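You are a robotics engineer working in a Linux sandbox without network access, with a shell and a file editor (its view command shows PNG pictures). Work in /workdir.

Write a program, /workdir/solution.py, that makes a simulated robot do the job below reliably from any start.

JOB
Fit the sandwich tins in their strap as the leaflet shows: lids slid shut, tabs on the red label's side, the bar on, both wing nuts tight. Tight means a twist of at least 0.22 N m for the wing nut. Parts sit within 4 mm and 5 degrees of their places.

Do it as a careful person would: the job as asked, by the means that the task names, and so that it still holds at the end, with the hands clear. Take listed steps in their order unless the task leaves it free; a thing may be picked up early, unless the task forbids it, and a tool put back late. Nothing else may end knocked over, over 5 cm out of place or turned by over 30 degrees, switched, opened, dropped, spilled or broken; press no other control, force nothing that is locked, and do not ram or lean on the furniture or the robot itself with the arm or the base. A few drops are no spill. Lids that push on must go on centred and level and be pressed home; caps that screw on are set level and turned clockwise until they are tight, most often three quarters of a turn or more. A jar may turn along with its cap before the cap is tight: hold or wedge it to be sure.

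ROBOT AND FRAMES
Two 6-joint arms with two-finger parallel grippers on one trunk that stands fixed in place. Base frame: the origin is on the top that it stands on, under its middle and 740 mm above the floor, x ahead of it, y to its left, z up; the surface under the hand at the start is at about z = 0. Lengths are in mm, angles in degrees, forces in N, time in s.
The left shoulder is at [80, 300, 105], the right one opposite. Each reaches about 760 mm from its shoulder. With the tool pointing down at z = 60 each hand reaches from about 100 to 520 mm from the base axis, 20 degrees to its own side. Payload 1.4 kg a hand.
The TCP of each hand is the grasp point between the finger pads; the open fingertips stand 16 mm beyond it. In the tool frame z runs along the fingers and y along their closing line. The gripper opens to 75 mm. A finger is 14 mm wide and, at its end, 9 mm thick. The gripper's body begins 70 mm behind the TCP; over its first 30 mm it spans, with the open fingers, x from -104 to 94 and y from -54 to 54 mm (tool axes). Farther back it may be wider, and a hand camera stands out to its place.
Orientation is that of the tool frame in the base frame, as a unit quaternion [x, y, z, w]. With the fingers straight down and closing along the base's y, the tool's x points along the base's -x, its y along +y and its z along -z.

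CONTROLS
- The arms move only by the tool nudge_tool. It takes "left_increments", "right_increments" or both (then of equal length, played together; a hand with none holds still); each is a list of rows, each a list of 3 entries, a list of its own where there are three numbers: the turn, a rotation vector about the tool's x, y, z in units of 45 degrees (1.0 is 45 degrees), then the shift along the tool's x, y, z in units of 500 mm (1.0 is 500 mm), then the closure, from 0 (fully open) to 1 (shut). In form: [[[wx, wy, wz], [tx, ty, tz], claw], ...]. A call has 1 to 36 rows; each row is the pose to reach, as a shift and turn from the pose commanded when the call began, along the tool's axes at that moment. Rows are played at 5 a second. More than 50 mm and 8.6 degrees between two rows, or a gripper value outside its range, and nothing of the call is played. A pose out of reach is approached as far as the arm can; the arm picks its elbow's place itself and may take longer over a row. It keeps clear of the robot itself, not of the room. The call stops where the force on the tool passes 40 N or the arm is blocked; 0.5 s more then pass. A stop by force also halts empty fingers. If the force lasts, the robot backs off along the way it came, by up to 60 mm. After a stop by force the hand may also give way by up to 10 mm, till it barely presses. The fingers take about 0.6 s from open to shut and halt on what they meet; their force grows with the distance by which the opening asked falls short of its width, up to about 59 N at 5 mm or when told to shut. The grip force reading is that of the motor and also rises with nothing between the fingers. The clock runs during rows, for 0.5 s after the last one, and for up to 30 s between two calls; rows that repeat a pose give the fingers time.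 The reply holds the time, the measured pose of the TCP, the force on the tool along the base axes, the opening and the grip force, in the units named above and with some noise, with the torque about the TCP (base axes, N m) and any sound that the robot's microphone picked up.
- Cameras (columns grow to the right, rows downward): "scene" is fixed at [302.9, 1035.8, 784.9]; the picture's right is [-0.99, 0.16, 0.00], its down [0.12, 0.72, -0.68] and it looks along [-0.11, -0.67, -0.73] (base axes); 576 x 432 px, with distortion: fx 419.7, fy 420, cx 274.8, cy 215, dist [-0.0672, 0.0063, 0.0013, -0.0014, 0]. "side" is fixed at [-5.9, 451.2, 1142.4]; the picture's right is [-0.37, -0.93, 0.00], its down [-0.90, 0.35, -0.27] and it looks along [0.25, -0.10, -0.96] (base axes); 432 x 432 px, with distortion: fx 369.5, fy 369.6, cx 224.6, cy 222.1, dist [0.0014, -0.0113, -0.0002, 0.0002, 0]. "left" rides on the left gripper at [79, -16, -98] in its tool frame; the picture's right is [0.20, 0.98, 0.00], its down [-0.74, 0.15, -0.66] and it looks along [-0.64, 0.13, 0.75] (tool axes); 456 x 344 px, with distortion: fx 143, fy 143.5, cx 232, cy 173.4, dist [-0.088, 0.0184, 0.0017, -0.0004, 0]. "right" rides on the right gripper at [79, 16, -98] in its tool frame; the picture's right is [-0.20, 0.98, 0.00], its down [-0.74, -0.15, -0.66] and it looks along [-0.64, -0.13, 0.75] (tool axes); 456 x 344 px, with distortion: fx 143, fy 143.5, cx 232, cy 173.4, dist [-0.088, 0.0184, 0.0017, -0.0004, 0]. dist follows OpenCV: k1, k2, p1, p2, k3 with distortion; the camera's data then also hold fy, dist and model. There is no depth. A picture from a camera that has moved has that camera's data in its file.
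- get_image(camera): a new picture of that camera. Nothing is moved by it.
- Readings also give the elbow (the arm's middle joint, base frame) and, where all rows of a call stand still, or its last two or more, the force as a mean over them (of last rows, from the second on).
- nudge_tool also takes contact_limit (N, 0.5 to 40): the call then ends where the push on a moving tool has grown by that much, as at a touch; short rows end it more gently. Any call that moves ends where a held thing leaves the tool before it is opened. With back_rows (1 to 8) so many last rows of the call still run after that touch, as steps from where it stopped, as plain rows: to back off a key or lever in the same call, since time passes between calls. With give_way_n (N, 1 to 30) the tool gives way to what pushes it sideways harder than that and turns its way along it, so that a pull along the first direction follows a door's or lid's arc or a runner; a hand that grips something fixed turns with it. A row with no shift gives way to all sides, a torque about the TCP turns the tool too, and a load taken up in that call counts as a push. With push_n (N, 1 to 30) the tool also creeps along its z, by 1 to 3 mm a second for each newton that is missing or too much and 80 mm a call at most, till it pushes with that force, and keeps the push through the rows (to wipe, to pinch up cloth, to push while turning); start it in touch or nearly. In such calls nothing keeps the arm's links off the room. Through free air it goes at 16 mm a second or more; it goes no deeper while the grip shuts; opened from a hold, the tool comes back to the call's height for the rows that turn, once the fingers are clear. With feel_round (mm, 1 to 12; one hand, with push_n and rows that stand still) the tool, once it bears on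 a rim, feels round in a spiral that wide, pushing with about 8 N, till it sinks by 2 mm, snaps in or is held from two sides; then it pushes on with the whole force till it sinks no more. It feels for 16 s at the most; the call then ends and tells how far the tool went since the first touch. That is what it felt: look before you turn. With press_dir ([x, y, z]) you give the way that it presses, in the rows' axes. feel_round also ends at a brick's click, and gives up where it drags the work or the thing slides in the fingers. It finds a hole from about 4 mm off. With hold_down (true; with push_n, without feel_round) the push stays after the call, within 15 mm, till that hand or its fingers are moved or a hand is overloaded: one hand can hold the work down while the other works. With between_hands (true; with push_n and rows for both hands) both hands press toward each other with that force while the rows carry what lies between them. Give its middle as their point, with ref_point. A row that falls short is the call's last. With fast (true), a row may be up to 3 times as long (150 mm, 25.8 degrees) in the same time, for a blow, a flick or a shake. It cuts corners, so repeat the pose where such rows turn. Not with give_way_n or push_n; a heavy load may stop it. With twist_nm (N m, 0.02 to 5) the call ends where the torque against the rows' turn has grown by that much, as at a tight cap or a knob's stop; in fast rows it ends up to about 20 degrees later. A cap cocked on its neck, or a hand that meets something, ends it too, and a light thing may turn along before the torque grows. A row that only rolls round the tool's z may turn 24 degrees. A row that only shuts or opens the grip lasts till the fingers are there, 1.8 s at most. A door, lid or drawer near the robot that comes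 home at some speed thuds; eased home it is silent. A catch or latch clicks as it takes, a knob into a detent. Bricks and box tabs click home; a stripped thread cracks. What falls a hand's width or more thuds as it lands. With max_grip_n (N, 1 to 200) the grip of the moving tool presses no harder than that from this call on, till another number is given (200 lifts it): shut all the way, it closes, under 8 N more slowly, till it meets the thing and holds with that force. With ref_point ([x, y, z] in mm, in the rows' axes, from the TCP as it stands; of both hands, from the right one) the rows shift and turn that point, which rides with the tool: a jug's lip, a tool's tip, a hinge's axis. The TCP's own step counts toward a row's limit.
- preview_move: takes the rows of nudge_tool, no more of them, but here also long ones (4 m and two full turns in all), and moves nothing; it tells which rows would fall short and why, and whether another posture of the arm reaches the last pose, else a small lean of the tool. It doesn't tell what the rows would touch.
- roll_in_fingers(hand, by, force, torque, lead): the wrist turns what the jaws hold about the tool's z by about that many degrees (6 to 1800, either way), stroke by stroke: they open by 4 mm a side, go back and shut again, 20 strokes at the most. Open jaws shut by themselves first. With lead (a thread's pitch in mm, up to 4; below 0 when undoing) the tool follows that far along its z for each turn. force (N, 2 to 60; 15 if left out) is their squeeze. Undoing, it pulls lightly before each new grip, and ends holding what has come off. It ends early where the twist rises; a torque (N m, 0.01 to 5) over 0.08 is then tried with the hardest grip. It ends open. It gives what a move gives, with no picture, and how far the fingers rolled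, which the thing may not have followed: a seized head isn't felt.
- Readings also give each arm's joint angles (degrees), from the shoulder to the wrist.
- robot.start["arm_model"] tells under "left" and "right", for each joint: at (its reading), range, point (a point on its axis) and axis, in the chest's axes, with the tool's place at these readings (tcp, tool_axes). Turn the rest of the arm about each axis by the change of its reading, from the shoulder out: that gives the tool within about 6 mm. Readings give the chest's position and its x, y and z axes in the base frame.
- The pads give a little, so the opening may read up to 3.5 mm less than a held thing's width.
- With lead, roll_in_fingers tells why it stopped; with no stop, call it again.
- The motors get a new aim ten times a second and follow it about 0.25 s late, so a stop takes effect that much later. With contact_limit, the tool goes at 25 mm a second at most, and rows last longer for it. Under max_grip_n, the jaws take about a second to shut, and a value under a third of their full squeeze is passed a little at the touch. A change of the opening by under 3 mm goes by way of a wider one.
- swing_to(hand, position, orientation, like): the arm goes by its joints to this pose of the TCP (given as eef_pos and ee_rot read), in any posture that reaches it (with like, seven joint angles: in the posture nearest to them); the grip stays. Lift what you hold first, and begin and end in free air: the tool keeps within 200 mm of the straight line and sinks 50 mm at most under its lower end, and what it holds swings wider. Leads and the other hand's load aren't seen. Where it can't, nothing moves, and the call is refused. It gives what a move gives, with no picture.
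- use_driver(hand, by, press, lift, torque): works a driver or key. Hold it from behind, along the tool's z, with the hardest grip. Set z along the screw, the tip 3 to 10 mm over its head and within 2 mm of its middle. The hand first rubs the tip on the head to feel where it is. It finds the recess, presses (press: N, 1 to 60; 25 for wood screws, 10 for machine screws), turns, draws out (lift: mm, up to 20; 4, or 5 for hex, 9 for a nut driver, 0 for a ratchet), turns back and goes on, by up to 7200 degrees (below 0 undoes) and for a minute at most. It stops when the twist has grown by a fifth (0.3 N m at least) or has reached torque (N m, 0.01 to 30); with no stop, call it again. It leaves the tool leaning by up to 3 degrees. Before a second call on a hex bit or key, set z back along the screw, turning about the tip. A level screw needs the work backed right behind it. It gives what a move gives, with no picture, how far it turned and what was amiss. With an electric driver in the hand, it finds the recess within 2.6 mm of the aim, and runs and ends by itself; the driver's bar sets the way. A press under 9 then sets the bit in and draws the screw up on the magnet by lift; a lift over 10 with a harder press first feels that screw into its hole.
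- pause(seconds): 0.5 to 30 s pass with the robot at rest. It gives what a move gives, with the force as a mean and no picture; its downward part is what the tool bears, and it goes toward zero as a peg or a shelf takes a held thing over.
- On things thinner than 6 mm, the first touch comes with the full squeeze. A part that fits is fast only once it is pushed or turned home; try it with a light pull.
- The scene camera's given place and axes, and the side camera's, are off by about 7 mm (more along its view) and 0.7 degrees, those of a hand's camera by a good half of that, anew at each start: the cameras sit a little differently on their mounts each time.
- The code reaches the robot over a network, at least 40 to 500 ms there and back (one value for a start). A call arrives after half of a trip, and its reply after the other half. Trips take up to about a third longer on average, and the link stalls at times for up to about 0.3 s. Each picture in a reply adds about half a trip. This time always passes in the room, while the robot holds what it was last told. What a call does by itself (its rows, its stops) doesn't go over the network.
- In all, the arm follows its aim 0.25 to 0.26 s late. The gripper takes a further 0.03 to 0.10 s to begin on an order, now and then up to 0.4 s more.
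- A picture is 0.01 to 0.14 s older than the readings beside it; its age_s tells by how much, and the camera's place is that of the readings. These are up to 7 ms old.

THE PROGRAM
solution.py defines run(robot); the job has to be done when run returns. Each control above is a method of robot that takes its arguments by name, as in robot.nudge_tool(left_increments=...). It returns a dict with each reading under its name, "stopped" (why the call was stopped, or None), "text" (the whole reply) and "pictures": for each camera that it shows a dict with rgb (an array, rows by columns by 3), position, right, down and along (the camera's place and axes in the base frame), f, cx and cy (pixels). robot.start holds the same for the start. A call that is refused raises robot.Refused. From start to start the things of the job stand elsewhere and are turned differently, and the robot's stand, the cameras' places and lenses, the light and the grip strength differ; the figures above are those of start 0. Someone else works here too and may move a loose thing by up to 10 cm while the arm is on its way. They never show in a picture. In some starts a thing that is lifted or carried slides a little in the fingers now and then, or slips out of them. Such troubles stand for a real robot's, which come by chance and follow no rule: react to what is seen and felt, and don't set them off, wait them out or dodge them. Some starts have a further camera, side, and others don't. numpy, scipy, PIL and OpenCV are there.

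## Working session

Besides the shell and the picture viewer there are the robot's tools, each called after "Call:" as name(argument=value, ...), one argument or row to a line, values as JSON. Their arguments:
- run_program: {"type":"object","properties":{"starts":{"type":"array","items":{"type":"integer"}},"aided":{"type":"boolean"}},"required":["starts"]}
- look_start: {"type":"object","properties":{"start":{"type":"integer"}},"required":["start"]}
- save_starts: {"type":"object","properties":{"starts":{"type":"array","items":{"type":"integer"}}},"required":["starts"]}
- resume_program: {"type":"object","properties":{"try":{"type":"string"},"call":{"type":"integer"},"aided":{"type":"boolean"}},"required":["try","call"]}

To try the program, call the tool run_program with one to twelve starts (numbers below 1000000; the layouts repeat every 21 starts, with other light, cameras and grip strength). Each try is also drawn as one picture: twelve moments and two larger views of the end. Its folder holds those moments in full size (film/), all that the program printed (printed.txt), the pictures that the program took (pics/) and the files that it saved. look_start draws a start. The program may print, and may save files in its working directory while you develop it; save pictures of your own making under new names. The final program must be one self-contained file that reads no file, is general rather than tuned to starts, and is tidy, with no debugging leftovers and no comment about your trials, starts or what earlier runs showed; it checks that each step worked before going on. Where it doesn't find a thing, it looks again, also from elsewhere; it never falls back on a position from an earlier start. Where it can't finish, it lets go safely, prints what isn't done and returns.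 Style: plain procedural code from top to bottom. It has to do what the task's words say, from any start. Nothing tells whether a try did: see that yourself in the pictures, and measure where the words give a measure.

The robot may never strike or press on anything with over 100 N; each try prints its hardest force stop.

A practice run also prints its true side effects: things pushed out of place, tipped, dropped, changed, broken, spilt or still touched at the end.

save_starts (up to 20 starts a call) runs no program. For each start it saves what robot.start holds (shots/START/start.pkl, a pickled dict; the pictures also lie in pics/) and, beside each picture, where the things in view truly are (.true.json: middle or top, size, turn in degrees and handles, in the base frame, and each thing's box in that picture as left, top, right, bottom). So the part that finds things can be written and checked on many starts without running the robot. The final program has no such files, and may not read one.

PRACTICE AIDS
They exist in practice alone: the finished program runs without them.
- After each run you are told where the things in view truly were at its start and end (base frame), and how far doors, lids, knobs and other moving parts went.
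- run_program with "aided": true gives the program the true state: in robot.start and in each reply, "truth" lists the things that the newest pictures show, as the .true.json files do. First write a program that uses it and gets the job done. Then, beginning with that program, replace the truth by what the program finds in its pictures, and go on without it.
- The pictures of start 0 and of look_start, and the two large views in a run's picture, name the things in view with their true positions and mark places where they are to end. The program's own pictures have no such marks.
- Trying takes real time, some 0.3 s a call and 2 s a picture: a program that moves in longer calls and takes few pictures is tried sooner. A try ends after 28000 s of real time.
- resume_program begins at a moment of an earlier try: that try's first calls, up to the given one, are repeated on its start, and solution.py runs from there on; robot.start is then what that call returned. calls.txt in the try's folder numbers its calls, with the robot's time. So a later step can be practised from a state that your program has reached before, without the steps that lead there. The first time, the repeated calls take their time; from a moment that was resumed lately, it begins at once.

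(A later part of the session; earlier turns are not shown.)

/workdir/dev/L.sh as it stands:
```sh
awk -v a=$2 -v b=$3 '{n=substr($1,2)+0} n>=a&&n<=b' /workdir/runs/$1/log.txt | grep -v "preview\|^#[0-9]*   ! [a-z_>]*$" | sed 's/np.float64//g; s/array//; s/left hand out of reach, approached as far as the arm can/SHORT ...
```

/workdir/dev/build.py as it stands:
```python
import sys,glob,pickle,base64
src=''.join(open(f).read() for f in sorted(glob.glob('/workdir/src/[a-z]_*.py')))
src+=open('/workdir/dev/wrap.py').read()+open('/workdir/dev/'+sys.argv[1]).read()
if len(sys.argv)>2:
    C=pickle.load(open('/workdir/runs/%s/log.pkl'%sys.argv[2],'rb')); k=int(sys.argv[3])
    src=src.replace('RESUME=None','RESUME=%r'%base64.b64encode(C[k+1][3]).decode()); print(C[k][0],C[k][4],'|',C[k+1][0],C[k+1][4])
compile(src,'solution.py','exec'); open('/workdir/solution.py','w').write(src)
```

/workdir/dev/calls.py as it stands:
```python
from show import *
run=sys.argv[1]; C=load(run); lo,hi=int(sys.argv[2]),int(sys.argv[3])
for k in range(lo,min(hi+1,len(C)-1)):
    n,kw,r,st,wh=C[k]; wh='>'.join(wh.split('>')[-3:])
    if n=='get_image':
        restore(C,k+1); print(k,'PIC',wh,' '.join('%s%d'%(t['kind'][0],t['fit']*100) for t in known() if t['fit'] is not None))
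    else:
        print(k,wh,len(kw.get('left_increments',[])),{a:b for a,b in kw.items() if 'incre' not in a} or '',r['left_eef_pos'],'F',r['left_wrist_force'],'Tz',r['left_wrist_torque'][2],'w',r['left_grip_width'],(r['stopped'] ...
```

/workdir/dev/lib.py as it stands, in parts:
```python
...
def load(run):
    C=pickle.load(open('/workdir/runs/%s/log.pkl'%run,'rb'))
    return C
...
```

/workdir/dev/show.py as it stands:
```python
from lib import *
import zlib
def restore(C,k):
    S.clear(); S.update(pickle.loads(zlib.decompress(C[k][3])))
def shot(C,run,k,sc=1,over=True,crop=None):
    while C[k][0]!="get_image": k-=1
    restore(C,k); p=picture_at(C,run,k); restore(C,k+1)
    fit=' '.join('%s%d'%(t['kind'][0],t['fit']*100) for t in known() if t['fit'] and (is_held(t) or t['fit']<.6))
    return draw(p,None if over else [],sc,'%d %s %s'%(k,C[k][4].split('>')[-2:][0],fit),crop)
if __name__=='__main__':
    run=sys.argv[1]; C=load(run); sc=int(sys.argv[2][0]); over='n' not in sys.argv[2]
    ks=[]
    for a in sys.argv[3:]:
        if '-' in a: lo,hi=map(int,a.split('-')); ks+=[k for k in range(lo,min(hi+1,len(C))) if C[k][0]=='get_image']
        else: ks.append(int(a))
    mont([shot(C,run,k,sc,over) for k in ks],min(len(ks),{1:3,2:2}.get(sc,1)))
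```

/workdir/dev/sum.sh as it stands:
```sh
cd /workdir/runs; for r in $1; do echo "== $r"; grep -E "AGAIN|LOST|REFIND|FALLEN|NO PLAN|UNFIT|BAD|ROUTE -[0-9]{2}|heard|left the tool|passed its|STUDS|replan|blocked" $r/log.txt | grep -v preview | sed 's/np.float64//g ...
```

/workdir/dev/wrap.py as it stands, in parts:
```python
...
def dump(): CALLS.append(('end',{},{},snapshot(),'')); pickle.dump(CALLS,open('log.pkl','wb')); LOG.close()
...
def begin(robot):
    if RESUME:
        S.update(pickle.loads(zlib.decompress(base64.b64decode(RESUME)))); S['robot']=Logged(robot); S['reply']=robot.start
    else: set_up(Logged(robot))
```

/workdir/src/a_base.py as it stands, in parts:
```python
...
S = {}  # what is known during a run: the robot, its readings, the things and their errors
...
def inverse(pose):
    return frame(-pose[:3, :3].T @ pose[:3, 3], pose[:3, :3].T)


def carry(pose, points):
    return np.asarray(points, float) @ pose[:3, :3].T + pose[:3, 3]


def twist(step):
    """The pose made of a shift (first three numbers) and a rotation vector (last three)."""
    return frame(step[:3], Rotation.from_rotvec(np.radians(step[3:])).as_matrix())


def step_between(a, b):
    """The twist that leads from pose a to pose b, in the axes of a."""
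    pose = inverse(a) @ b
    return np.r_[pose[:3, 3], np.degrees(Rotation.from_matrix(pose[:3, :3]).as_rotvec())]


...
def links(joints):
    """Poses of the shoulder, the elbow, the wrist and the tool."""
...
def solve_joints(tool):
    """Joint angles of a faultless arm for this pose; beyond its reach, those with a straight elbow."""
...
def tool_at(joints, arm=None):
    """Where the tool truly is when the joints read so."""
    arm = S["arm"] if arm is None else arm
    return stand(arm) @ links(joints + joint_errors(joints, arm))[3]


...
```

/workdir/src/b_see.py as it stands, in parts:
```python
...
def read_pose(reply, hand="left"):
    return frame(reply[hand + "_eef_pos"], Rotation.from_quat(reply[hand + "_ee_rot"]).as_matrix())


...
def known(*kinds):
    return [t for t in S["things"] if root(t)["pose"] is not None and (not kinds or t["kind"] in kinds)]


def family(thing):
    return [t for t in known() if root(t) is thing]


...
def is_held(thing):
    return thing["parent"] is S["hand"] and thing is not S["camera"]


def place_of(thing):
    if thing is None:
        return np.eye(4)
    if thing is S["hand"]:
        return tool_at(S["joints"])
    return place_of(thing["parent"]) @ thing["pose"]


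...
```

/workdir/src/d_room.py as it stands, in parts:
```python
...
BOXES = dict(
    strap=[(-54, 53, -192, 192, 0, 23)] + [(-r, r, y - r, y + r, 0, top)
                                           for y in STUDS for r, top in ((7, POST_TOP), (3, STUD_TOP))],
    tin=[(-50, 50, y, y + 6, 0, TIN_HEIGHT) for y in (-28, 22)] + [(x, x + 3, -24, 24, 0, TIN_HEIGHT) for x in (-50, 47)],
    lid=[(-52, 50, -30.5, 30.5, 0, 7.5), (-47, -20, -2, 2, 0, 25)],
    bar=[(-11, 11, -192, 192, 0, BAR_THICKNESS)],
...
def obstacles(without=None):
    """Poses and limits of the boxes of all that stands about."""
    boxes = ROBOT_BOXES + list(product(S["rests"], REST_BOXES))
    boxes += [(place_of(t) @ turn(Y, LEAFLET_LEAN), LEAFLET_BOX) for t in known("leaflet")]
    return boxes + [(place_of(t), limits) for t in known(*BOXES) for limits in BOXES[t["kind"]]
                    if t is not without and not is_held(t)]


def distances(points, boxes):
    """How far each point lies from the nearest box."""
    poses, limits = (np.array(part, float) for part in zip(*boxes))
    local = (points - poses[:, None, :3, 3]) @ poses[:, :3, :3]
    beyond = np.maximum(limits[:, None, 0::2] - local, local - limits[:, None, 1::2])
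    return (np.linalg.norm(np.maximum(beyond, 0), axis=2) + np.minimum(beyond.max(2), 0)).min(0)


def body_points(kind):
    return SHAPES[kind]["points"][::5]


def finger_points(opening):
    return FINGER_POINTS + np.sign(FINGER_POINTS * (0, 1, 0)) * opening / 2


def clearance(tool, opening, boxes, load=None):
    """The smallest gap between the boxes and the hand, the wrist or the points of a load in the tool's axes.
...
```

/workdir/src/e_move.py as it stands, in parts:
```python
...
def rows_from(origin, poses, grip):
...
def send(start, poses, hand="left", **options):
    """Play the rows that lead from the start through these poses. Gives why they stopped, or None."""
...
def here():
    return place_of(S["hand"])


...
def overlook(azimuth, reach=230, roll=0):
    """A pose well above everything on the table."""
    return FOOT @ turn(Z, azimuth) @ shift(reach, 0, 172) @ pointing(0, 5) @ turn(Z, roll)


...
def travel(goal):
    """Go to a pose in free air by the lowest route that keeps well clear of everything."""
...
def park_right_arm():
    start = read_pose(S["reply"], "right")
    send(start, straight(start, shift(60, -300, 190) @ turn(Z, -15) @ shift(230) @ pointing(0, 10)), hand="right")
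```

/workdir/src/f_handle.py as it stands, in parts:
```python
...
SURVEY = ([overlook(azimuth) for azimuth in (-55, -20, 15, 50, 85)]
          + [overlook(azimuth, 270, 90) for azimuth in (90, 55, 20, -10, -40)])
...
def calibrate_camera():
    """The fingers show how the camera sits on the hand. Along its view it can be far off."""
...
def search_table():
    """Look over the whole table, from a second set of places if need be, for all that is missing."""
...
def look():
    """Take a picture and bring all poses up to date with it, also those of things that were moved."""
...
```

```bash
cd /workdir/dev; python calls.py 024_start127 282 290; cat > t29.py <<'E'
from show import *
import matplotlib; matplotlib.use('Agg')
run=sys.argv[1]; C=load(run); k=int(sys.argv[2])
restore(C,k); S['reply']=[c[2] for c in C[:k] if 'left_eef_pos' in c[2]][-1]
held=[t for t in known() if is_held(t)]; load_=carry(held[0]['pose'],body_points(held[0]['kind'])) if held else None
boxes=obstacles(); poses=[]
o=links(S['aim'])[3]
print('strap',step_between(np.eye(4),place_of(S['strap'])))
while 'carry_low' in C[k][4] or 'travel' in C[k][4]:
    rows=C[k][1]['left_increments']
    ps=[o@twist(np.r_[np.array(r[1])*500,np.array(r[0])*45]) for r in rows]; o=ps[-1]
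    poses+=ps; print(k,len(rows),C[k][2]['clock'],C[k][2]['left_wrist_force'],solve_joints(read_pose(C[k][2]))-solve_joints(o)); k+=1
for i,p in enumerate(poses):
    j=solve_joints(p); T=tool_at(j)
    print(i,np.round(j),np.round(T[:3,3]),'in strap',np.round(carry(inverse(place_of(S['strap'])),T[:3,3])),'gap',round(clearance(T,S['width'],boxes,load_)),round(clearance(T,S['width'],boxes)))
E
python t29.py 024_start127 285
```

```text
282 grasp>close_on>set_opening 4 {'max_grip_n': 55} [362.5, -30.8, 19.9] F [1.3, -0.1, 3.2] Tz -0.03 w 60.6 
283 fetch>pick>move 3  [362.8, -30.8, 44.4] F [1.3, -1.2, -1.1] Tz 0.01 w 60.6 
284 PIC pick>see_held>look s77 t86 l81 l85 l80 l82 b84 n80 n83
285 start_lid>bring>carry_low 36  [216.5, 359.1, 94.4] F [-2.8, -6.1, 2.2] Tz -0.1 w 60.6 
286 start_lid>bring>carry_low 2  [232.1, 394.8, 77.8] F [-1.9, -0.2, -0.7] Tz 0.0 w 60.6 
287 PIC bring>see_held>look s74 t85 l20 l79 l46 l83 b82 n69 n69
288 start_lid>bring>carry_low 26  [288.5, 632.2, 81.3] F [0.8, 1.3, -0.4] Tz -0.06 w 60.6 
289 PIC bring>see_held>look s76 t84 l30 l82 l83 l80 b82
290 start_lid>bring>move 1  [288.7, 631.2, 77.8] F [2.0, 1.9, 0.2] Tz 0.0 w 60.6 Traceback (most recent call last):
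  File "/workdir/dev/t29.py", line 2, in <module>
    import matplotlib; matplotlib.use('Agg')
    ^^^^^^^^^^^^^^^^^
ModuleNotFoundError: No module named 'matplotlib'
```

View /workdir/runs/024_start127/film.png

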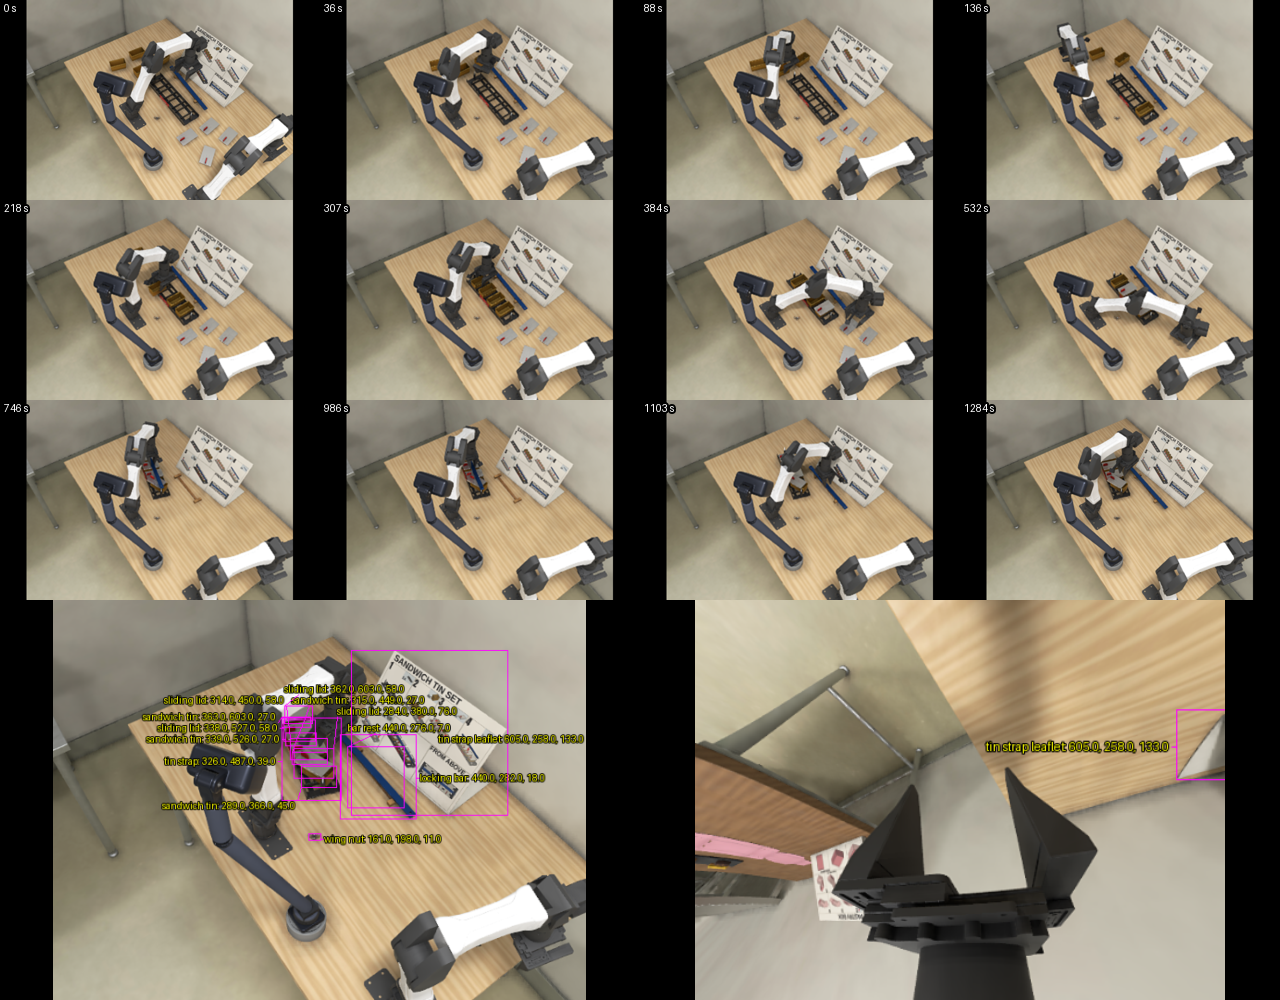

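```bash
cd /workdir/dev; sed -i '/matplotlib/d' t29.py; python t29.py 024_start127 285; python show.py 024_start127 2 284 287
```

```text
strap [304.19 266.1    0.     0.    -0.    -0.69]
285 36 604.5 [-2.8, -6.1, 2.2] [-0.17 -0.57  0.38  3.29 -3.68  0.45]
286 2 605.9 [-1.9, -0.2, -0.7] [-0.21 -0.2   0.22  0.25 -0.63  0.3 ]
0 [42. 42. 66. 71. 90. 80.] [354. -30.  44.] in strap [  54. -295.   44.] gap 58 62
1 [43. 40. 69. 69. 90. 80.] [344. -30.  43.] in strap [  43. -295.   43.] gap 58 60
2 [44. 38. 73. 68. 90. 80.] [334. -30.  42.] in strap [  33. -295.   42.] gap 54 54
3 [44. 36. 75. 67. 90. 80.] [326. -28.  42.] in strap [  25. -293.   42.] gap 48 48
4 [45. 35. 78. 66. 90. 80.] [318. -25.  42.] in strap [  18. -291.   42.] gap 43 43
5 [46. 33. 80. 65. 90. 80.] [311. -23.  42.] in strap [  10. -289.   42.] gap 38 38
6 [46. 31. 83. 64. 90. 80.] [303. -19.  42.] in strap [   2. -285.   42.] gap 31 31
7 [46. 29. 86. 63. 90. 79.] [294. -14.  42.] in strap [  -7. -280.   42.] gap 24 24
8 [47. 27. 89. 62. 90. 79.] [286.  -9.  42.] in strap [ -15. -276.   42.] gap 18 18
9 [48. 25. 93. 61. 90. 79.] [274.  -3.  44.] in strap [ -27. -270.   44.] gap 16 16
10 [48. 22. 96. 60. 90. 79.] [261.   4.  46.] in strap [ -40. -263.   46.] gap 20 20
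11 [ 49.  19. 100.  59.  90.  78.] [249.  10.  46.] in strap [ -53. -257.   46.] gap 23 25
12 [ 50.  17. 103.  58.  90.  78.] [236.  17.  46.] in strap [ -65. -250.   46.] gap 17 27
13 [ 51.  14. 106.  58.  90.  78.] [227.  25.  46.] in strap [ -74. -242.   46.] gap 13 27
14 [ 51.  12. 109.  57.  90.  77.] [218.  32.  45.] in strap [ -84. -235.   45.] gap 15 28
15 [ 51.  10. 112.  56.  90.  77.] [208.  40.  44.] in strap [ -93. -228.   44.] gap 18 26
16 [ 52.   8. 115.  55.  90.  77.] [199.  47.  42.] in strap [-102. -220.   42.] gap 21 26
17 [ 52.   6. 117.  55.  90.  76.] [193.  56.  42.] in strap [-108. -211.   42.] gap 23 26
18 [ 52.   4. 120.  55.  91.  75.] [187.  65.  42.] in strap [-114. -203.   42.] gap 25 28
19 [ 51.   2. 122.  55.  91.  74.] [185.  74.  42.] in strap [-117. -193.   42.] gap 23 27
20 [ 50.  -0. 124.  55.  91.  73.] [182.  84.  41.] in strap [-120. -184.   41.] gap 24 26
21 [ 47.  -3. 127.  55.  91.  68.] [182. 106.  41.] in strap [-120. -162.   41.] gap 24 28
22 [ 43.  -7. 128.  58.  91.  63.] [182. 127.  49.] in strap [-121. -140.   49.] gap 28 28
23 [ 41. -10. 131.  58.  91.  59.] [176. 146.  50.] in strap [-127. -121.   50.] gap 13 14
24 [ 38. -14. 134.  59.  91.  56.] [170. 165.  50.] in strap [-133. -102.   50.] gap 10 13
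25 [ 33. -17. 136.  60.  91.  49.] [170. 186.  50.] in strap [-133.  -81.   50.] gap 11 21
26 [ 26. -18. 137.  60.  91.  41.] [177. 209.  50.] in strap [-126.  -59.   50.] gap 11 19
27 [ 22. -18. 134.  64.  91.  36.] [185. 221.  64.] in strap [-119.  -47.   64.] gap 14 33
28 [ 18. -18. 131.  66.  91.  30.] [191. 233.  77.] in strap [-113.  -34.   77.] gap 13 32
29 [ 14. -17. 128.  68.  92.  26.] [198. 246.  85.] in strap [-106.  -22.   85.] gap 14 33
30 [ 10. -16. 126.  70.  92.  21.] [204. 258.  94.] in strap [-100.   -9.   94.] gap 16 33
31 [  4. -15. 125.  69.  92.  12.] [213. 281.  94.] in strap [-91.  14.  94.] gap 17 33
32 [ -2. -15. 125.  69.  92.   5.] [213. 302.  94.] in strap [-91.  35.  94.] gap 14 29
33 [ -7. -14. 125.  69.  92.  -2.] [214. 323.  94.] in strap [-91.  56.  94.] gap 12 28
34 [-12. -14. 124.  69.  92. -10.] [214. 344.  94.] in strap [-91.  77.  94.] gap 16 30
35 [-18. -11. 122.  68.  93. -16.] [221. 367.  94.] in strap [-84. 100.  94.] gap 24 34
36 [-22.  -7. 122.  64.  93. -23.] [227. 390.  79.] in strap [-78. 123.  79.] gap 11 25
37 [-22.  -7. 122.  64.  93. -23.] [227. 390.  79.] in strap [-78. 123.  79.] gap 11 25
```

View /workdir/view/a.png

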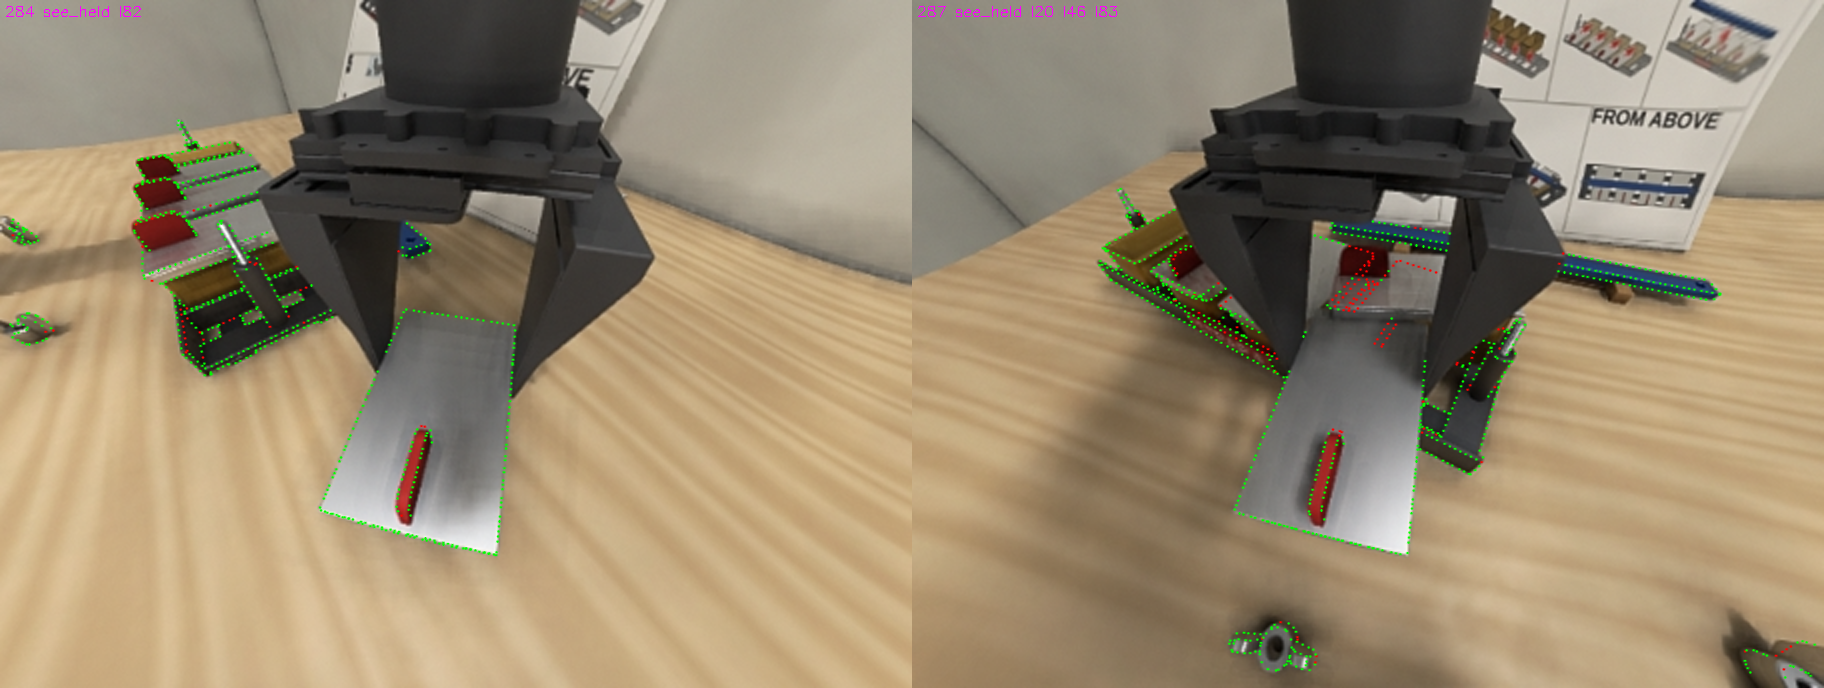

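```bash
cd /workdir/dev; bash L.sh 024_start133 468 480; python calls.py 024_start133 471 478;  python t29.py 024_start133 474; python show.py 024_start133 2 473 476; python - <<'E'
import pickle
C=pickle.load(open('/workdir/runs/024_start127/log.pkl','rb')); print(C[285][2]['text'])
E
```

```text
#470 grip nut [-0.1  0.2 -0.3 -0.5 -0.1  0. ] 0.72 [-0.7, 0.4, 0.8]
#473 held 33.5 [ 0.5  0.   0.2 -0.1  0.1  1.2] 0.77
#473 carry nut 24 10 [24, 22, 38, 51, 51, 40, 22, 22, 22, 22, 29, 87, 91]
#476 REFIND strap (([ 30.6, 135.6,   0. ,   0. ,   0. , -13.5]), (0.61))
#476 UNFIT HOLD nut -21.79
#476 carry nut 6 14 [90, 69, 26, 22]
#480   ! set_down>press stopped in row
471 grasp>close_on>set_opening 4 {'max_grip_n': 65} [212.2, 152.8, 21.0] F [-0.3, -0.3, -0.3] Tz -0.03 w 33.5 
472 fetch>pick>move 3  [212.6, 152.7, 45.6] F [0.9, 0.3, -1.3] Tz 0.02 w 33.5 
473 PIC pick>see_held>look s62 l84 l84 b86 n76 n76
474 start_nut>bring>carry_low 36  [230.1, 499.6, 48.1] F [-4.2, -6.1, 1.7] Tz -0.28 w 33.5 
475 start_nut>bring>carry_low 11  [308.2, 459.1, 111.6] F [-0.5, 0.1, -0.7] Tz -0.01 w 33.5 
476 PIC bring>see_held>look s60 l76 l85 l83 l84 b81 n75
477 put_aside>set_down>carry_low 15  [225.0, 502.2, 44.7] F [-0.4, -0.1, 0.6] Tz -0.03 w 33.5 
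478 PIC set_down>see_held>look s75 l82 l81 l82 b84 n82
strap [296.17 271.76  -0.    -0.    -0.    -0.33]
474 36 1039.0 [-4.2, -6.1, 1.7] [-0.04 -0.19  0.3   4.51 -1.29 -0.7 ]
475 11 1042.0 [-0.5, 0.1, -0.7] [-0.07 -0.16  0.12 -0.28  0.48 -0.29]
0 [ 61.  -6. 130.  58.  97. -66.] [206. 164.  48.] in strap [ -90. -108.   48.] gap 16 16
1 [ 59.  -7. 131.  58.  97. -62.] [201. 176.  46.] in strap [-94. -96.  46.] gap 20 20
2 [ 57.  -8. 132.  59.  96. -58.] [198. 187.  45.] in strap [-98. -85.  45.] gap 22 22
3 [ 55.  -9. 133.  59.  96. -56.] [197. 197.  45.] in strap [-98. -75.  45.] gap 23 23
4 [ 52. -10. 134.  59.  96. -55.] [197. 207.  45.] in strap [-99. -65.  45.] gap 22 22
5 [ 49. -11. 135.  60.  96. -52.] [197. 217.  45.] in strap [-99. -55.  45.] gap 22 22
6 [ 46. -11. 135.  60.  95. -49.] [197. 227.  45.] in strap [-99. -45.  45.] gap 21 21
7 [ 43. -12. 134.  63.  95. -47.] [197. 236.  54.] in strap [-99. -36.  54.] gap 21 21
8 [ 39. -13. 133.  65.  95. -45.] [197. 247.  62.] in strap [-99. -26.  62.] gap 23 23
9 [ 35. -14. 133.  65.  95. -45.] [196. 257.  61.] in strap [-100.  -15.   61.] gap 18 18
10 [ 32. -15. 134.  65.  95. -44.] [195. 267.  61.] in strap [-101.   -5.   61.] gap 15 15
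11 [ 28. -15. 132.  67.  95. -44.] [199. 276.  68.] in strap [-97.   3.  68.] gap 21 21
12 [ 24. -15. 131.  68.  95. -44.] [202. 285.  74.] in strap [-94.  12.  74.] gap 22 22
13 [ 19. -14. 131.  69.  95. -43.] [202. 295.  74.] in strap [-94.  22.  74.] gap 22 22
14 [ 15. -14. 131.  69.  94. -41.] [202. 305.  74.] in strap [-95.  32.  74.] gap 19 19
15 [ 11. -14. 130.  69.  94. -42.] [202. 315.  74.] in strap [-95.  43.  74.] gap 14 14
16 [  7. -14. 130.  68.  95. -42.] [202. 325.  74.] in strap [-94.  53.  74.] gap 15 15
17 [  3. -14. 131.  67.  95. -42.] [199. 337.  71.] in strap [-97.  64.  71.] gap 20 20
18 [ -2. -14. 132.  67.  95. -43.] [196. 348.  68.] in strap [-101.   76.   68.] gap 25 25
19 [ -5. -14. 133.  66.  95. -42.] [191. 356.  65.] in strap [-106.   84.   65.] gap 22 22
20 [ -9. -14. 133.  66.  95. -42.] [186. 364.  62.] in strap [-110.   92.   62.] gap 19 19
21 [-12. -15. 135.  64.  95. -45.] [179. 374.  57.] in strap [-118.  101.   57.] gap 19 19
22 [-15. -16. 137.  63.  96. -49.] [172. 383.  51.] in strap [-125.  110.   51.] gap 18 18
23 [-22. -15. 138.  61.  96. -52.] [162. 399.  44.] in strap [-135.  126.   44.] gap 18 18
24 [-29. -13. 136.  60.  97. -54.] [163. 419.  45.] in strap [-134.  147.   45.] gap 19 19
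25 [-33.  -8. 133.  59.  97. -55.] [169. 438.  45.] in strap [-129.  165.   45.] gap 16 16
26 [-34.  -6. 130.  59.  97. -54.] [175. 445.  45.] in strap [-122.  173.   45.] gap 14 14
27 [-35.  -3. 128.  59.  97. -53.] [181. 453.  45.] in strap [-116.  181.   45.] gap 13 13
28 [-37.  -0. 125.  59.  96. -50.] [186. 460.  45.] in strap [-111.  187.   45.] gap 12 12
29 [-38.   3. 122.  60.  96. -48.] [192. 467.  45.] in strap [-105.  195.   45.] gap 11 11
30 [-39.   5. 119.  60.  96. -46.] [198. 475.  45.] in strap [-99. 203.  45.] gap 11 11
31 [-40.   8. 117.  60.  96. -45.] [204. 483.  45.] in strap [-93. 211.  45.] gap 12 12
32 [-40.  10. 114.  61.  96. -46.] [210. 492.  45.] in strap [-87. 220.  45.] gap 13 13
33 [-41.  12. 112.  61.  96. -47.] [216. 500.  45.] in strap [-81. 228.  45.] gap 12 12
34 [-41.  14. 109.  62.  96. -44.] [225. 504.  45.] in strap [-73. 232.  45.] gap 10 10
35 [-40.  16. 106.  63.  95. -42.] [233. 507.  45.] in strap [-64. 235.  45.] gap 13 13
36 [-40.  18. 103.  64.  95. -39.] [244. 507.  48.] in strap [-54. 235.  48.] gap 16 16
37 [-39.  20. 100.  66.  95. -36.] [254. 507.  52.] in strap [-43. 235.  52.] gap 18 18
38 [-38.  20.  97.  69.  94. -34.] [259. 504.  65.] in strap [-39. 232.  65.] gap 20 20
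39 [-38.  20.  94.  73.  94. -31.] [263. 501.  78.] in strap [-34. 229.  78.] gap 20 20
40 [-37.  20.  90.  76.  94. -29.] [268. 498.  91.] in strap [-30. 226.  91.] gap 23 23
41 [-37.  21.  87.  79.  93. -27.] [272. 495. 104.] in strap [-26. 223. 104.] gap 28 28
42 [-35.  21.  86.  80.  93. -21.] [279. 485. 107.] in strap [-18. 214. 107.] gap 19 19
43 [-34.  22.  84.  82.  92. -16.] [287. 476. 109.] in strap [-11. 205. 109.] gap 16 16
44 [-33.  22.  83.  82.  91.  -9.] [293. 464. 111.] in strap [ -4. 192. 111.] gap 12 18
45 [-32.  22.  83.  83.  90.  -3.] [300. 452. 113.] in strap [  3. 180. 113.] gap 14 24
46 [-32.  22.  83.  83.  90.  -3.] [300. 452. 113.] in strap [  3. 180. 113.] gap 14 24
clock: 604.5
left_eef_pos: [216.5, 359.1, 94.4]
left_ee_rot: [-0.021, 1.0, -0.015, -0.016]
left_wrist_force: [-2.8, -6.1, 2.2]
left_wrist_torque: [0.02, -0.11, -0.1]
left_grip_width: 60.6
left_grasp_force: 52.4
left_joint angles: [-17.8, -11.2, 0.0, 122.0, 71.5, 88.8, -15.4]
left_elbow: [28.3, 288.6, 367.5]
right_eef_pos: [281.6, -358.1, 191.4]
right_ee_rot: [0.129, 0.988, -0.012, 0.084]
right_wrist_force: [0.1, 0.8, 0.5]
right_wrist_torque: [0.02, -0.04, 0.01]
right_grip_width: 74.8
right_grasp_force: 0.1
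right_joint angles: [-14.6, -6.7, 0.0, 94.7, 82.3, 90.2, 0.3]
right_elbow: [50.0, -295.4, 368.6]
left joints allow a turn about the tool's z of: [110.0, -150.0]
chest position: [0.0, -0.1, 105.0]
chest axes: [[1.0, 0.0, 0.0], [0.0, 1.0, 0.0], [0.0, 0.0, 1.0]]
```

View /workdir/view/a.png

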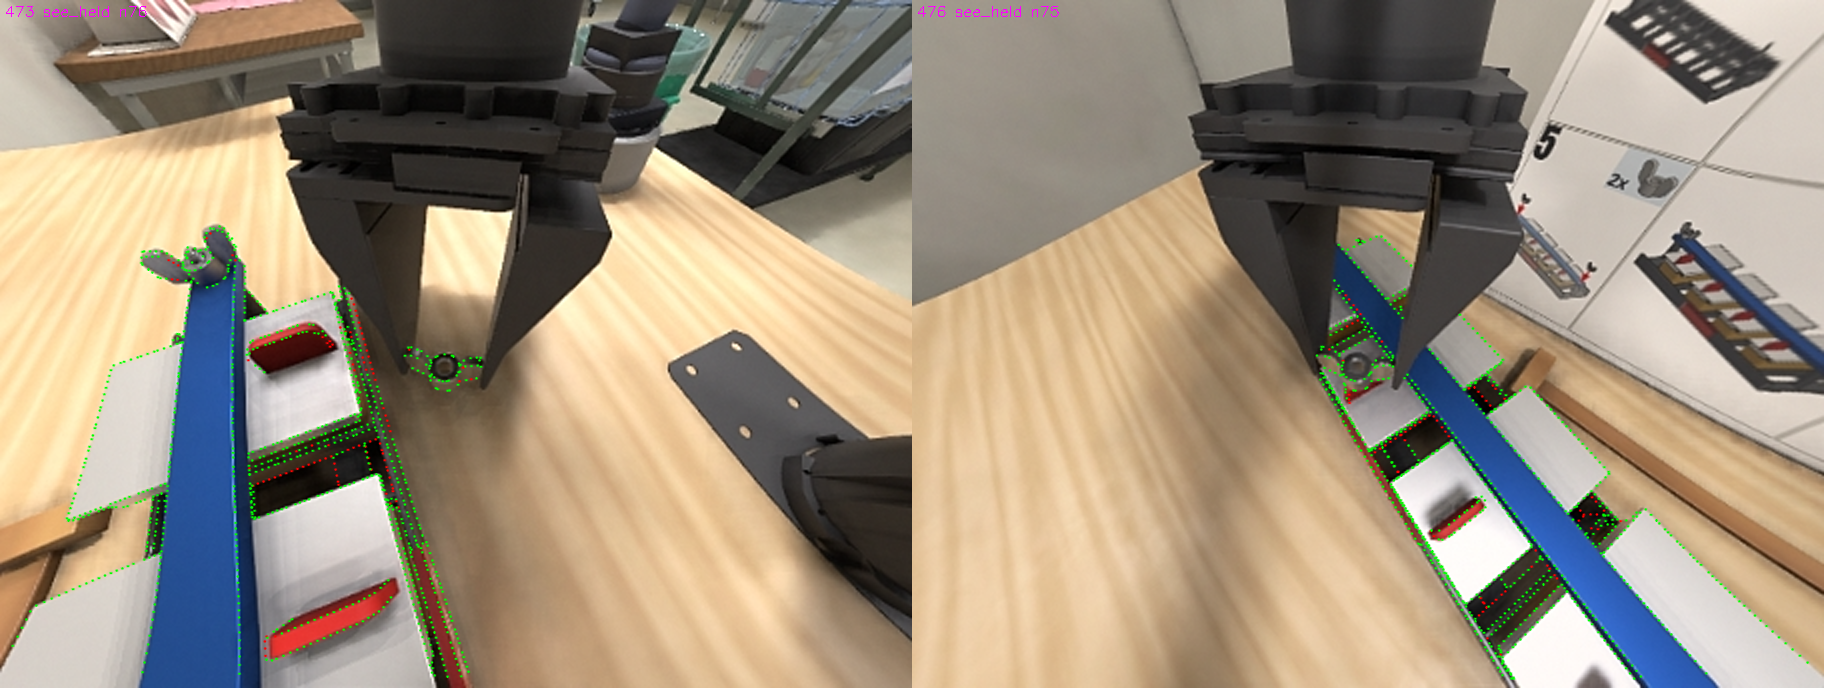

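```bash
cd /workdir/dev; cat > t30.py <<'E'
from show import *
out=[]
for run,k in (('024_start127',285),('024_start133',474)):
    C=load(run); restore(C,k); o=links(S['aim'])[3]; rows=C[k][1]['left_increments']
    out.append(([np.round(solve_joints(o@twist(np.r_[np.array(r[1])*500,np.array(r[0])*45])),2).tolist() for r in rows],rows[0][2]))
open('y10.py','w').write('PATHS=%r\n'%out+'''
def run(robot):
    begin(robot); park_right_arm()
    for js,g in PATHS:
        poses=[links(np.array(j))[3] for j in js]
        print(robot.preview_move(left_increments=rows_from(links(S["aim"])[3],poses,g))["text"][:1500])
    dump()
''')
E
python t30.py; cd ..; python dev/build.py y10.py
```

```text
(no output)
```

Call:
run_program(
  starts=[127],
)

```text
start 127: the program ran to its end; ended at 3 s after 3 calls; force stops 0; side effects: none; picture: runs/025_start127/film.png
truly, at the start (base frame, mm): tin strap middle [312.0, 268.0, 39.0], turned -90.0 degrees; sandwich tin middle [277.0, 539.0, 24.0], turned -92.0 degrees; sliding lid middle [229.0, 12.0, 13.0], turned -89.0 degrees; sandwich tin middle [176.0, 666.0, 24.0], turned -104.0 degrees; sliding lid middle [248.0, -133.0, 13.0], turned -56.0 degrees; sandwich tin middle [440.0, 543.0, 24.0], turned -81.0 degrees; sliding lid middle [372.0, -5.0, 13.0], turned -83.0 degrees; sandwich tin middle [332.0, 682.0, 24.0], turned -94.0 degrees; sliding lid middle [416.0, -110.0, 13.0], turned -79.0 degrees; locking bar middle [440.0, 276.0, 18.0], turned -95.0 degrees; wing nut middle [125.0, 403.0, 11.0], turned -87.0 degrees; wing nut middle [161.0, 198.0, 11.0], turned -34.0 degrees; bar rest middle [440.0, 276.0, 7.0], turned -95.0 degrees; tin strap leaflet middle [605.0, 258.0, 133.0], turned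 -85.0 degrees
truly, at the end (base frame, mm): tin strap middle [312.0, 268.0, 39.0], turned -90.0 degrees; sandwich tin middle [277.0, 539.0, 24.0], turned -92.0 degrees; sliding lid middle [229.0, 12.0, 13.0], turned -89.0 degrees; sandwich tin middle [176.0, 666.0, 24.0], turned -104.0 degrees; sliding lid middle [248.0, -133.0, 13.0], turned -56.0 degrees; sandwich tin middle [440.0, 543.0, 24.0], turned -81.0 degrees; sliding lid middle [372.0, -5.0, 13.0], turned -83.0 degrees; sandwich tin middle [332.0, 682.0, 24.0], turned -94.0 degrees; sliding lid middle [416.0, -110.0, 13.0], turned -79.0 degrees; locking bar middle [440.0, 276.0, 18.0], turned -95.0 degrees; wing nut middle [125.0, 403.0, 11.0], turned -87.0 degrees; wing nut middle [161.0, 198.0, 11.0], turned -34.0 degrees; bar rest middle [440.0, 276.0, 7.0], turned -95.0 degrees; tin strap leaflet middle [605.0, 258.0, 133.0], turned -85.0 degrees
every row is in reach
every row is in reach
```

```bash
cd /workdir/dev; python - <<'E'
s=open('y10.py').read().split('\n')[0]
open('y10.py','w').write(s+'''
def run(robot):
    begin(robot); park_right_arm(); travel(SURVEY[0]); calibrate_camera(); search_table()
    for (js,g),ks in zip(PATHS,((19,23,25,27,29),(8,12,17,20,22,24))):
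        S['grip']=g; js=[np.array(j)-(0,3,0,0,0,0)*0*np.ones(6) for j in js]
        a=ks[0]-4
        for k in ks:
            travel(tool_at(js[a])); t0=S['reply']['clock']
            send(links(S['aim'])[3],[links(j)[3] for j in js[a:k+1]]); S['aim']=js[k]
            j=S['joints']; p0=here(); t1=S['reply']['clock']; F=S['reply']['left_wrist_force']
            look()
            print(k,'dur %.1f for %d'%(t1-t0,k+1-a),j-js[k],'seen',(here()-p0)[:3,3],S['strap']['fit'],F)
        travel(overlook(0))
    dump()
''')
E
cd ..; python dev/build.py y10.py; cd dev; cat > t31.py <<'E'
from show import *
run=sys.argv[1]; C=load(run); k=int(sys.argv[2])
restore(C,k); st=place_of(S['strap'])
boxes=[(place_of(t),l) for t in family(S['strap']) for l in BOXES[t['kind']]]
o=links(S['aim'])[3]; rows=C[k][1]['left_increments']
for i,r in enumerate(rows):
    T=tool_at(solve_joints(o@twist(np.r_[np.array(r[1])*500,np.array(r[0])*45])))
    fp=finger_points(S['width']); d=distances(carry(T,fp),boxes); n=d.argmin()
    if d[n]<26: print(i,round(d[n]),np.round(fp[n]),np.round(carry(inverse(st)@T,fp[n])))
E
python t31.py 024_start133 474; echo;  python t31.py 024_start127 285
```

```text
0 16 [ 6. 23. -2.] [ -68. -116.   51.]
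1 20 [ 6. 24. -8.] [ -71. -102.   54.]
2 22 [  6.  25. -13.] [-73. -90.  59.]
3 23 [ 6. 24. -8.] [-74. -77.  53.]
4 22 [  6.  25. -13.] [-73. -67.  59.]
5 22 [  6.  25. -13.] [-73. -54.  59.]
6 21 [-61.  40. -46.] [ -62. -114.   81.]
7 21 [-35.  27. -17.] [-69. -71.  65.]
8 23 [-23.  23.  -4.] [-72. -45.  62.]
9 18 [-38.  29. -21.] [-63. -48.  76.]
10 15 [-42.  31. -25.] [-58. -39.  80.]
11 21 [-42.  31. -25.] [-52. -28.  87.]
12 22 [-12.  21.   9.] [-71.  12.  63.]
13 22 [-16.  22.   5.] [-68.  21.  67.]
14 19 [-23.  23.  -4.] [-62.  27.  74.]
15 14 [-27.  24.  -8.] [-58.  37.  78.]
16 15 [-31.  25. -12.] [-54.  48.  82.]
17 20 [-38.  19. -21.] [-55.  51.  86.]
18 25 [-27.  24.  -8.] [-64.  78.  73.]
19 25 [-27.  24.  -8.] [-69.  88.  70.]
20 25 [-35.  27. -17.] [-65.  97.  74.]
21 22 [-46.  32. -29.] [-58. 105.  79.]
22 18 [-53.  36. -38.] [-57. 112.  81.]
23 18 [-61.  40. -46.] [-57. 133.  81.]
24 26 [-67.  21. -53.] [-58. 138.  87.]
25 26 [-67. -21. -53.] [-65. 122.  87.]
26 22 [-67. -23. -53.] [-58. 130.  87.]
27 19 [-65. -42. -51.] [-57. 123.  85.]
28 18 [-61. -40. -46.] [-52. 137.  82.]
29 18 [-46. -32. -29.] [-59. 158.  67.]
30 21 [-42. -31. -25.] [-56. 169.  64.]
31 20 [-67. -23. -53.] [-20. 186.  87.]
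32 15 [-67. -34. -53.] [-15. 183.  87.]
33 12 [-67. -43. -53.] [ -9. 183.  87.]
34 10 [-61. -40. -46.] [ -6. 192.  82.]
35 13 [-46. -32. -29.] [-13. 204.  67.]

7 24 [-61.  53. -46.] [  13. -202.   88.]
8 18 [-61.  53. -46.] [   5. -197.   88.]
9 16 [-57.  52. -42.] [  -8. -195.   86.]
10 20 [-57.  52. -42.] [ -19. -189.   88.]
11 25 [-61.  34. -46.] [ -18. -196.   92.]
```

Call:
run_program(
  starts=[133],
)

```text
start 133: the program crashed; ended at 35 s after 26 calls; force stops 0; side effects: none; picture: runs/026_start133/film.png
truly, at the start (base frame, mm): tin strap middle [308.0, 270.0, 39.0], turned -90.0 degrees; sandwich tin middle [266.0, 551.0, 24.0], turned -97.0 degrees; sliding lid middle [207.0, -4.0, 13.0], turned -82.0 degrees; sandwich tin middle [200.0, 642.0, 24.0], turned -106.0 degrees; sliding lid middle [189.0, -114.0, 13.0], turned -55.0 degrees; sandwich tin middle [437.0, 554.0, 24.0], turned -87.0 degrees; sliding lid middle [358.0, 15.0, 13.0], turned -83.0 degrees; sandwich tin middle [421.0, 682.0, 24.0], turned -97.0 degrees; sliding lid middle [315.0, -117.0, 13.0], turned -91.0 degrees; locking bar middle [427.0, 272.0, 18.0], turned -90.0 degrees; wing nut middle [171.0, 424.0, 11.0], turned -78.0 degrees; wing nut middle [218.0, 167.0, 11.0], turned -33.0 degrees; bar rest middle [427.0, 272.0, 7.0], turned -90.0 degrees; tin strap leaflet middle [588.0, 286.0, 133.0], turned -85.0 degrees
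truly, at the end (base frame, mm): tin strap middle [308.0, 270.0, 39.0], turned -90.0 degrees; sandwich tin middle [266.0, 551.0, 24.0], turned -97.0 degrees; sliding lid middle [207.0, -4.0, 13.0], turned -82.0 degrees; sandwich tin middle [200.0, 642.0, 24.0], turned -106.0 degrees; sliding lid middle [189.0, -114.0, 13.0], turned -55.0 degrees; sandwich tin middle [437.0, 554.0, 24.0], turned -87.0 degrees; sliding lid middle [358.0, 15.0, 13.0], turned -83.0 degrees; sandwich tin middle [421.0, 682.0, 24.0], turned -97.0 degrees; sliding lid middle [315.0, -117.0, 13.0], turned -91.0 degrees; locking bar middle [427.0, 272.0, 18.0], turned -90.0 degrees; wing nut middle [171.0, 424.0, 11.0], turned -78.0 degrees; wing nut middle [218.0, 167.0, 11.0], turned -33.0 degrees; bar rest middle [427.0, 272.0, 7.0], turned -90.0 degrees; tin strap leaflet middle [588.0, 286.0, 133.0], turned -85.0 degrees
Traceback (most recent call last):
  File "solution.py", line 1864, in run
    S['grip']=g; js=[np.array(j)-(0,3,0,0,0,0)*0*np.ones(6) for j in js]
                                 ~~~~~~~~~~~~~~~^~~~~~~~~~~
ValueError: operands could not be broadcast together with shapes (0,) (6,)
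```

```bash
cd /workdir; sed -i 's/np.array(j)-(0,3,0,0,0,0)\*0\*np.ones(6)/np.array(j)/' dev/y10.py; python dev/build.py y10.py
```

```text
(no output)
```

Call:
run_program(
  starts=[127],
)

```text
start 127: the program ran to its end; ended at 168 s after 61 calls; force stops 0; side effects: none; picture: runs/027_start127/film.png
truly, at the start (base frame, mm): tin strap middle [312.0, 268.0, 39.0], turned -90.0 degrees; sandwich tin middle [277.0, 539.0, 24.0], turned -92.0 degrees; sliding lid middle [229.0, 12.0, 13.0], turned -89.0 degrees; sandwich tin middle [176.0, 666.0, 24.0], turned -104.0 degrees; sliding lid middle [248.0, -133.0, 13.0], turned -56.0 degrees; sandwich tin middle [440.0, 543.0, 24.0], turned -81.0 degrees; sliding lid middle [372.0, -5.0, 13.0], turned -83.0 degrees; sandwich tin middle [332.0, 682.0, 24.0], turned -94.0 degrees; sliding lid middle [416.0, -110.0, 13.0], turned -79.0 degrees; locking bar middle [440.0, 276.0, 18.0], turned -95.0 degrees; wing nut middle [125.0, 403.0, 11.0], turned -87.0 degrees; wing nut middle [161.0, 198.0, 11.0], turned -34.0 degrees; bar rest middle [440.0, 276.0, 7.0], turned -95.0 degrees; tin strap leaflet middle [605.0, 258.0, 133.0], turned -85.0 degrees
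truly, at the end (base frame, mm): tin strap middle [312.0, 268.0, 39.0], turned -90.0 degrees; sandwich tin middle [277.0, 539.0, 24.0], turned -92.0 degrees; sliding lid middle [229.0, 12.0, 13.0], turned -89.0 degrees; sandwich tin middle [176.0, 666.0, 24.0], turned -104.0 degrees; sliding lid middle [248.0, -133.0, 13.0], turned -56.0 degrees; sandwich tin middle [440.0, 543.0, 24.0], turned -81.0 degrees; sliding lid middle [372.0, -5.0, 13.0], turned -83.0 degrees; sandwich tin middle [332.0, 682.0, 24.0], turned -94.0 degrees; sliding lid middle [416.0, -110.0, 13.0], turned -79.0 degrees; locking bar middle [440.0, 276.0, 18.0], turned -95.0 degrees; wing nut middle [125.0, 403.0, 11.0], turned -87.0 degrees; wing nut middle [161.0, 198.0, 11.0], turned -34.0 degrees; bar rest middle [440.0, 276.0, 7.0], turned -95.0 degrees; tin strap leaflet middle [605.0, 258.0, 133.0], turned -85.0 degrees
19 dur 2.0 for 5 [ 0.1 -0.3  0.2 -0.  -0.2  0.5] seen [-0.8  0.4 -0.2] 0.8090967565423831 [1.1, -1.4, 0.4]
23 dur 2.7 for 9 [ 0.5 -0.1 -0.2  0.   0.2  0.9] seen [ 1.3 -0.7  0.5] 0.8134029812449999 [0.7, -1.1, 0.7]
25 dur 3.1 for 11 [-0.  -0.4  0.3 -0.   0.1  0.3] seen [0.7 0.  0.2] 0.7964150212936929 [1.1, -1.3, 0.2]
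27 dur 3.5 for 13 [ 0.3 -0.6  0.6 -0.   0.1  0.6] seen [ 0.3  0.2 -0.2] 0.8102310304171415 [-0.7, 0.3, -1.0]
29 dur 3.9 for 15 [-0.7 -0.7  0.3  0.1 -0.  -0.2] seen [ 0.5 -0.3 -0.2] 0.8068076010501326 [-1.0, -0.4, -0.3]
8 dur 1.9 for 5 [ 0.1  0.1  0.  -0.2  0.2 -0.1] seen [ 0.8 -0.8 -0.4] 0.7884431410792704 [0.7, -0.4, -0.8]
12 dur 2.8 for 9 [-0.  -0.4  0.4 -0.2  0.1 -0.1] seen [ 0.1 -0.2  0.1] 0.7722451002417715 [0.3, -0.1, -1.5]
17 dur 3.9 for 14 [-0.1  0.2 -0.3  0.2 -0.1 -0.1] seen [-0.3  0.2 -0. ] 0.7676331840884013 [-0.8, -0.3, 0.0]
20 dur 4.4 for 17 [-0.1 -0.  -0.3  0.3 -0.1 -0.1] seen [-0.2 -0.1 -0.2] 0.7965084005806432 [-0.7, -0.2, 1.1]
22 dur 4.8 for 19 [ 0.3 -0.5  0.   0.6 -0.3  0.5] seen [-0.1 -0.2 -0.2] 0.81909078664574 [0.8, 0.3, 0.0]
24 dur 5.2 for 21 [-0.4 -0.1 -0.2  0.6 -0.1  0.1] seen [-0.   0.2  0.2] 0.835840780339292 [-0.3, -0.8, 0.7]
```

```bash
cd /workdir/runs; grep -H "REFIND strap" 0{1,2}*/log.txt | sed 's/np.float64//g; s/array//' | cut -c1-140 | tail -30; cat 024_start133/printed.txt | head; ls 024_start133
```

```text
014_start5/log.txt:#221 REFIND strap [24.1  1.9  0.  -0.  -0.   6.4]
017_start48/log.txt:#104 REFIND strap None
022_start115/log.txt:#650 REFIND strap None
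024_start127/log.txt:#287 REFIND strap (([ 12.5, 216.9,  -0. ,  -0. ,   0. , -17. ]), (0.75))
024_start127/log.txt:#319 REFIND strap None
024_start127/log.txt:#322 REFIND strap None
024_start127/log.txt:#324 REFIND strap None
024_start127/log.txt:#329 REFIND strap None
024_start127/log.txt:#384 REFIND strap None
024_start127/log.txt:#392 REFIND strap None
024_start127/log.txt:#395 REFIND strap None
024_start127/log.txt:#397 REFIND strap None
024_start127/log.txt:#399 REFIND strap None
024_start127/log.txt:#402 REFIND strap None
024_start127/log.txt:#448 REFIND strap None
024_start127/log.txt:#453 REFIND strap None
024_start127/log.txt:#461 REFIND strap None
024_start127/log.txt:#464 REFIND strap None
024_start127/log.txt:#466 REFIND strap None
024_start127/log.txt:#468 REFIND strap None
024_start127/log.txt:#471 REFIND strap None
024_start127/log.txt:#517 REFIND strap None
024_start127/log.txt:#522 REFIND strap None
024_start132/log.txt:#91 REFIND strap None
024_start133/log.txt:#476 REFIND strap (([ 30.6, 135.6,   0. ,   0. ,   0. , -13.5]), (0.61))
024_start141/log.txt:#116 REFIND strap None
024_start141/log.txt:#120 REFIND strap None
024_start141/log.txt:#122 REFIND strap None
024_start141/log.txt:#298 REFIND strap None
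024_start141/log.txt:#300 REFIND strap None
calls.txt
film
film.png
log.pkl
log.txt
pics
printed.txt
solution.py
```

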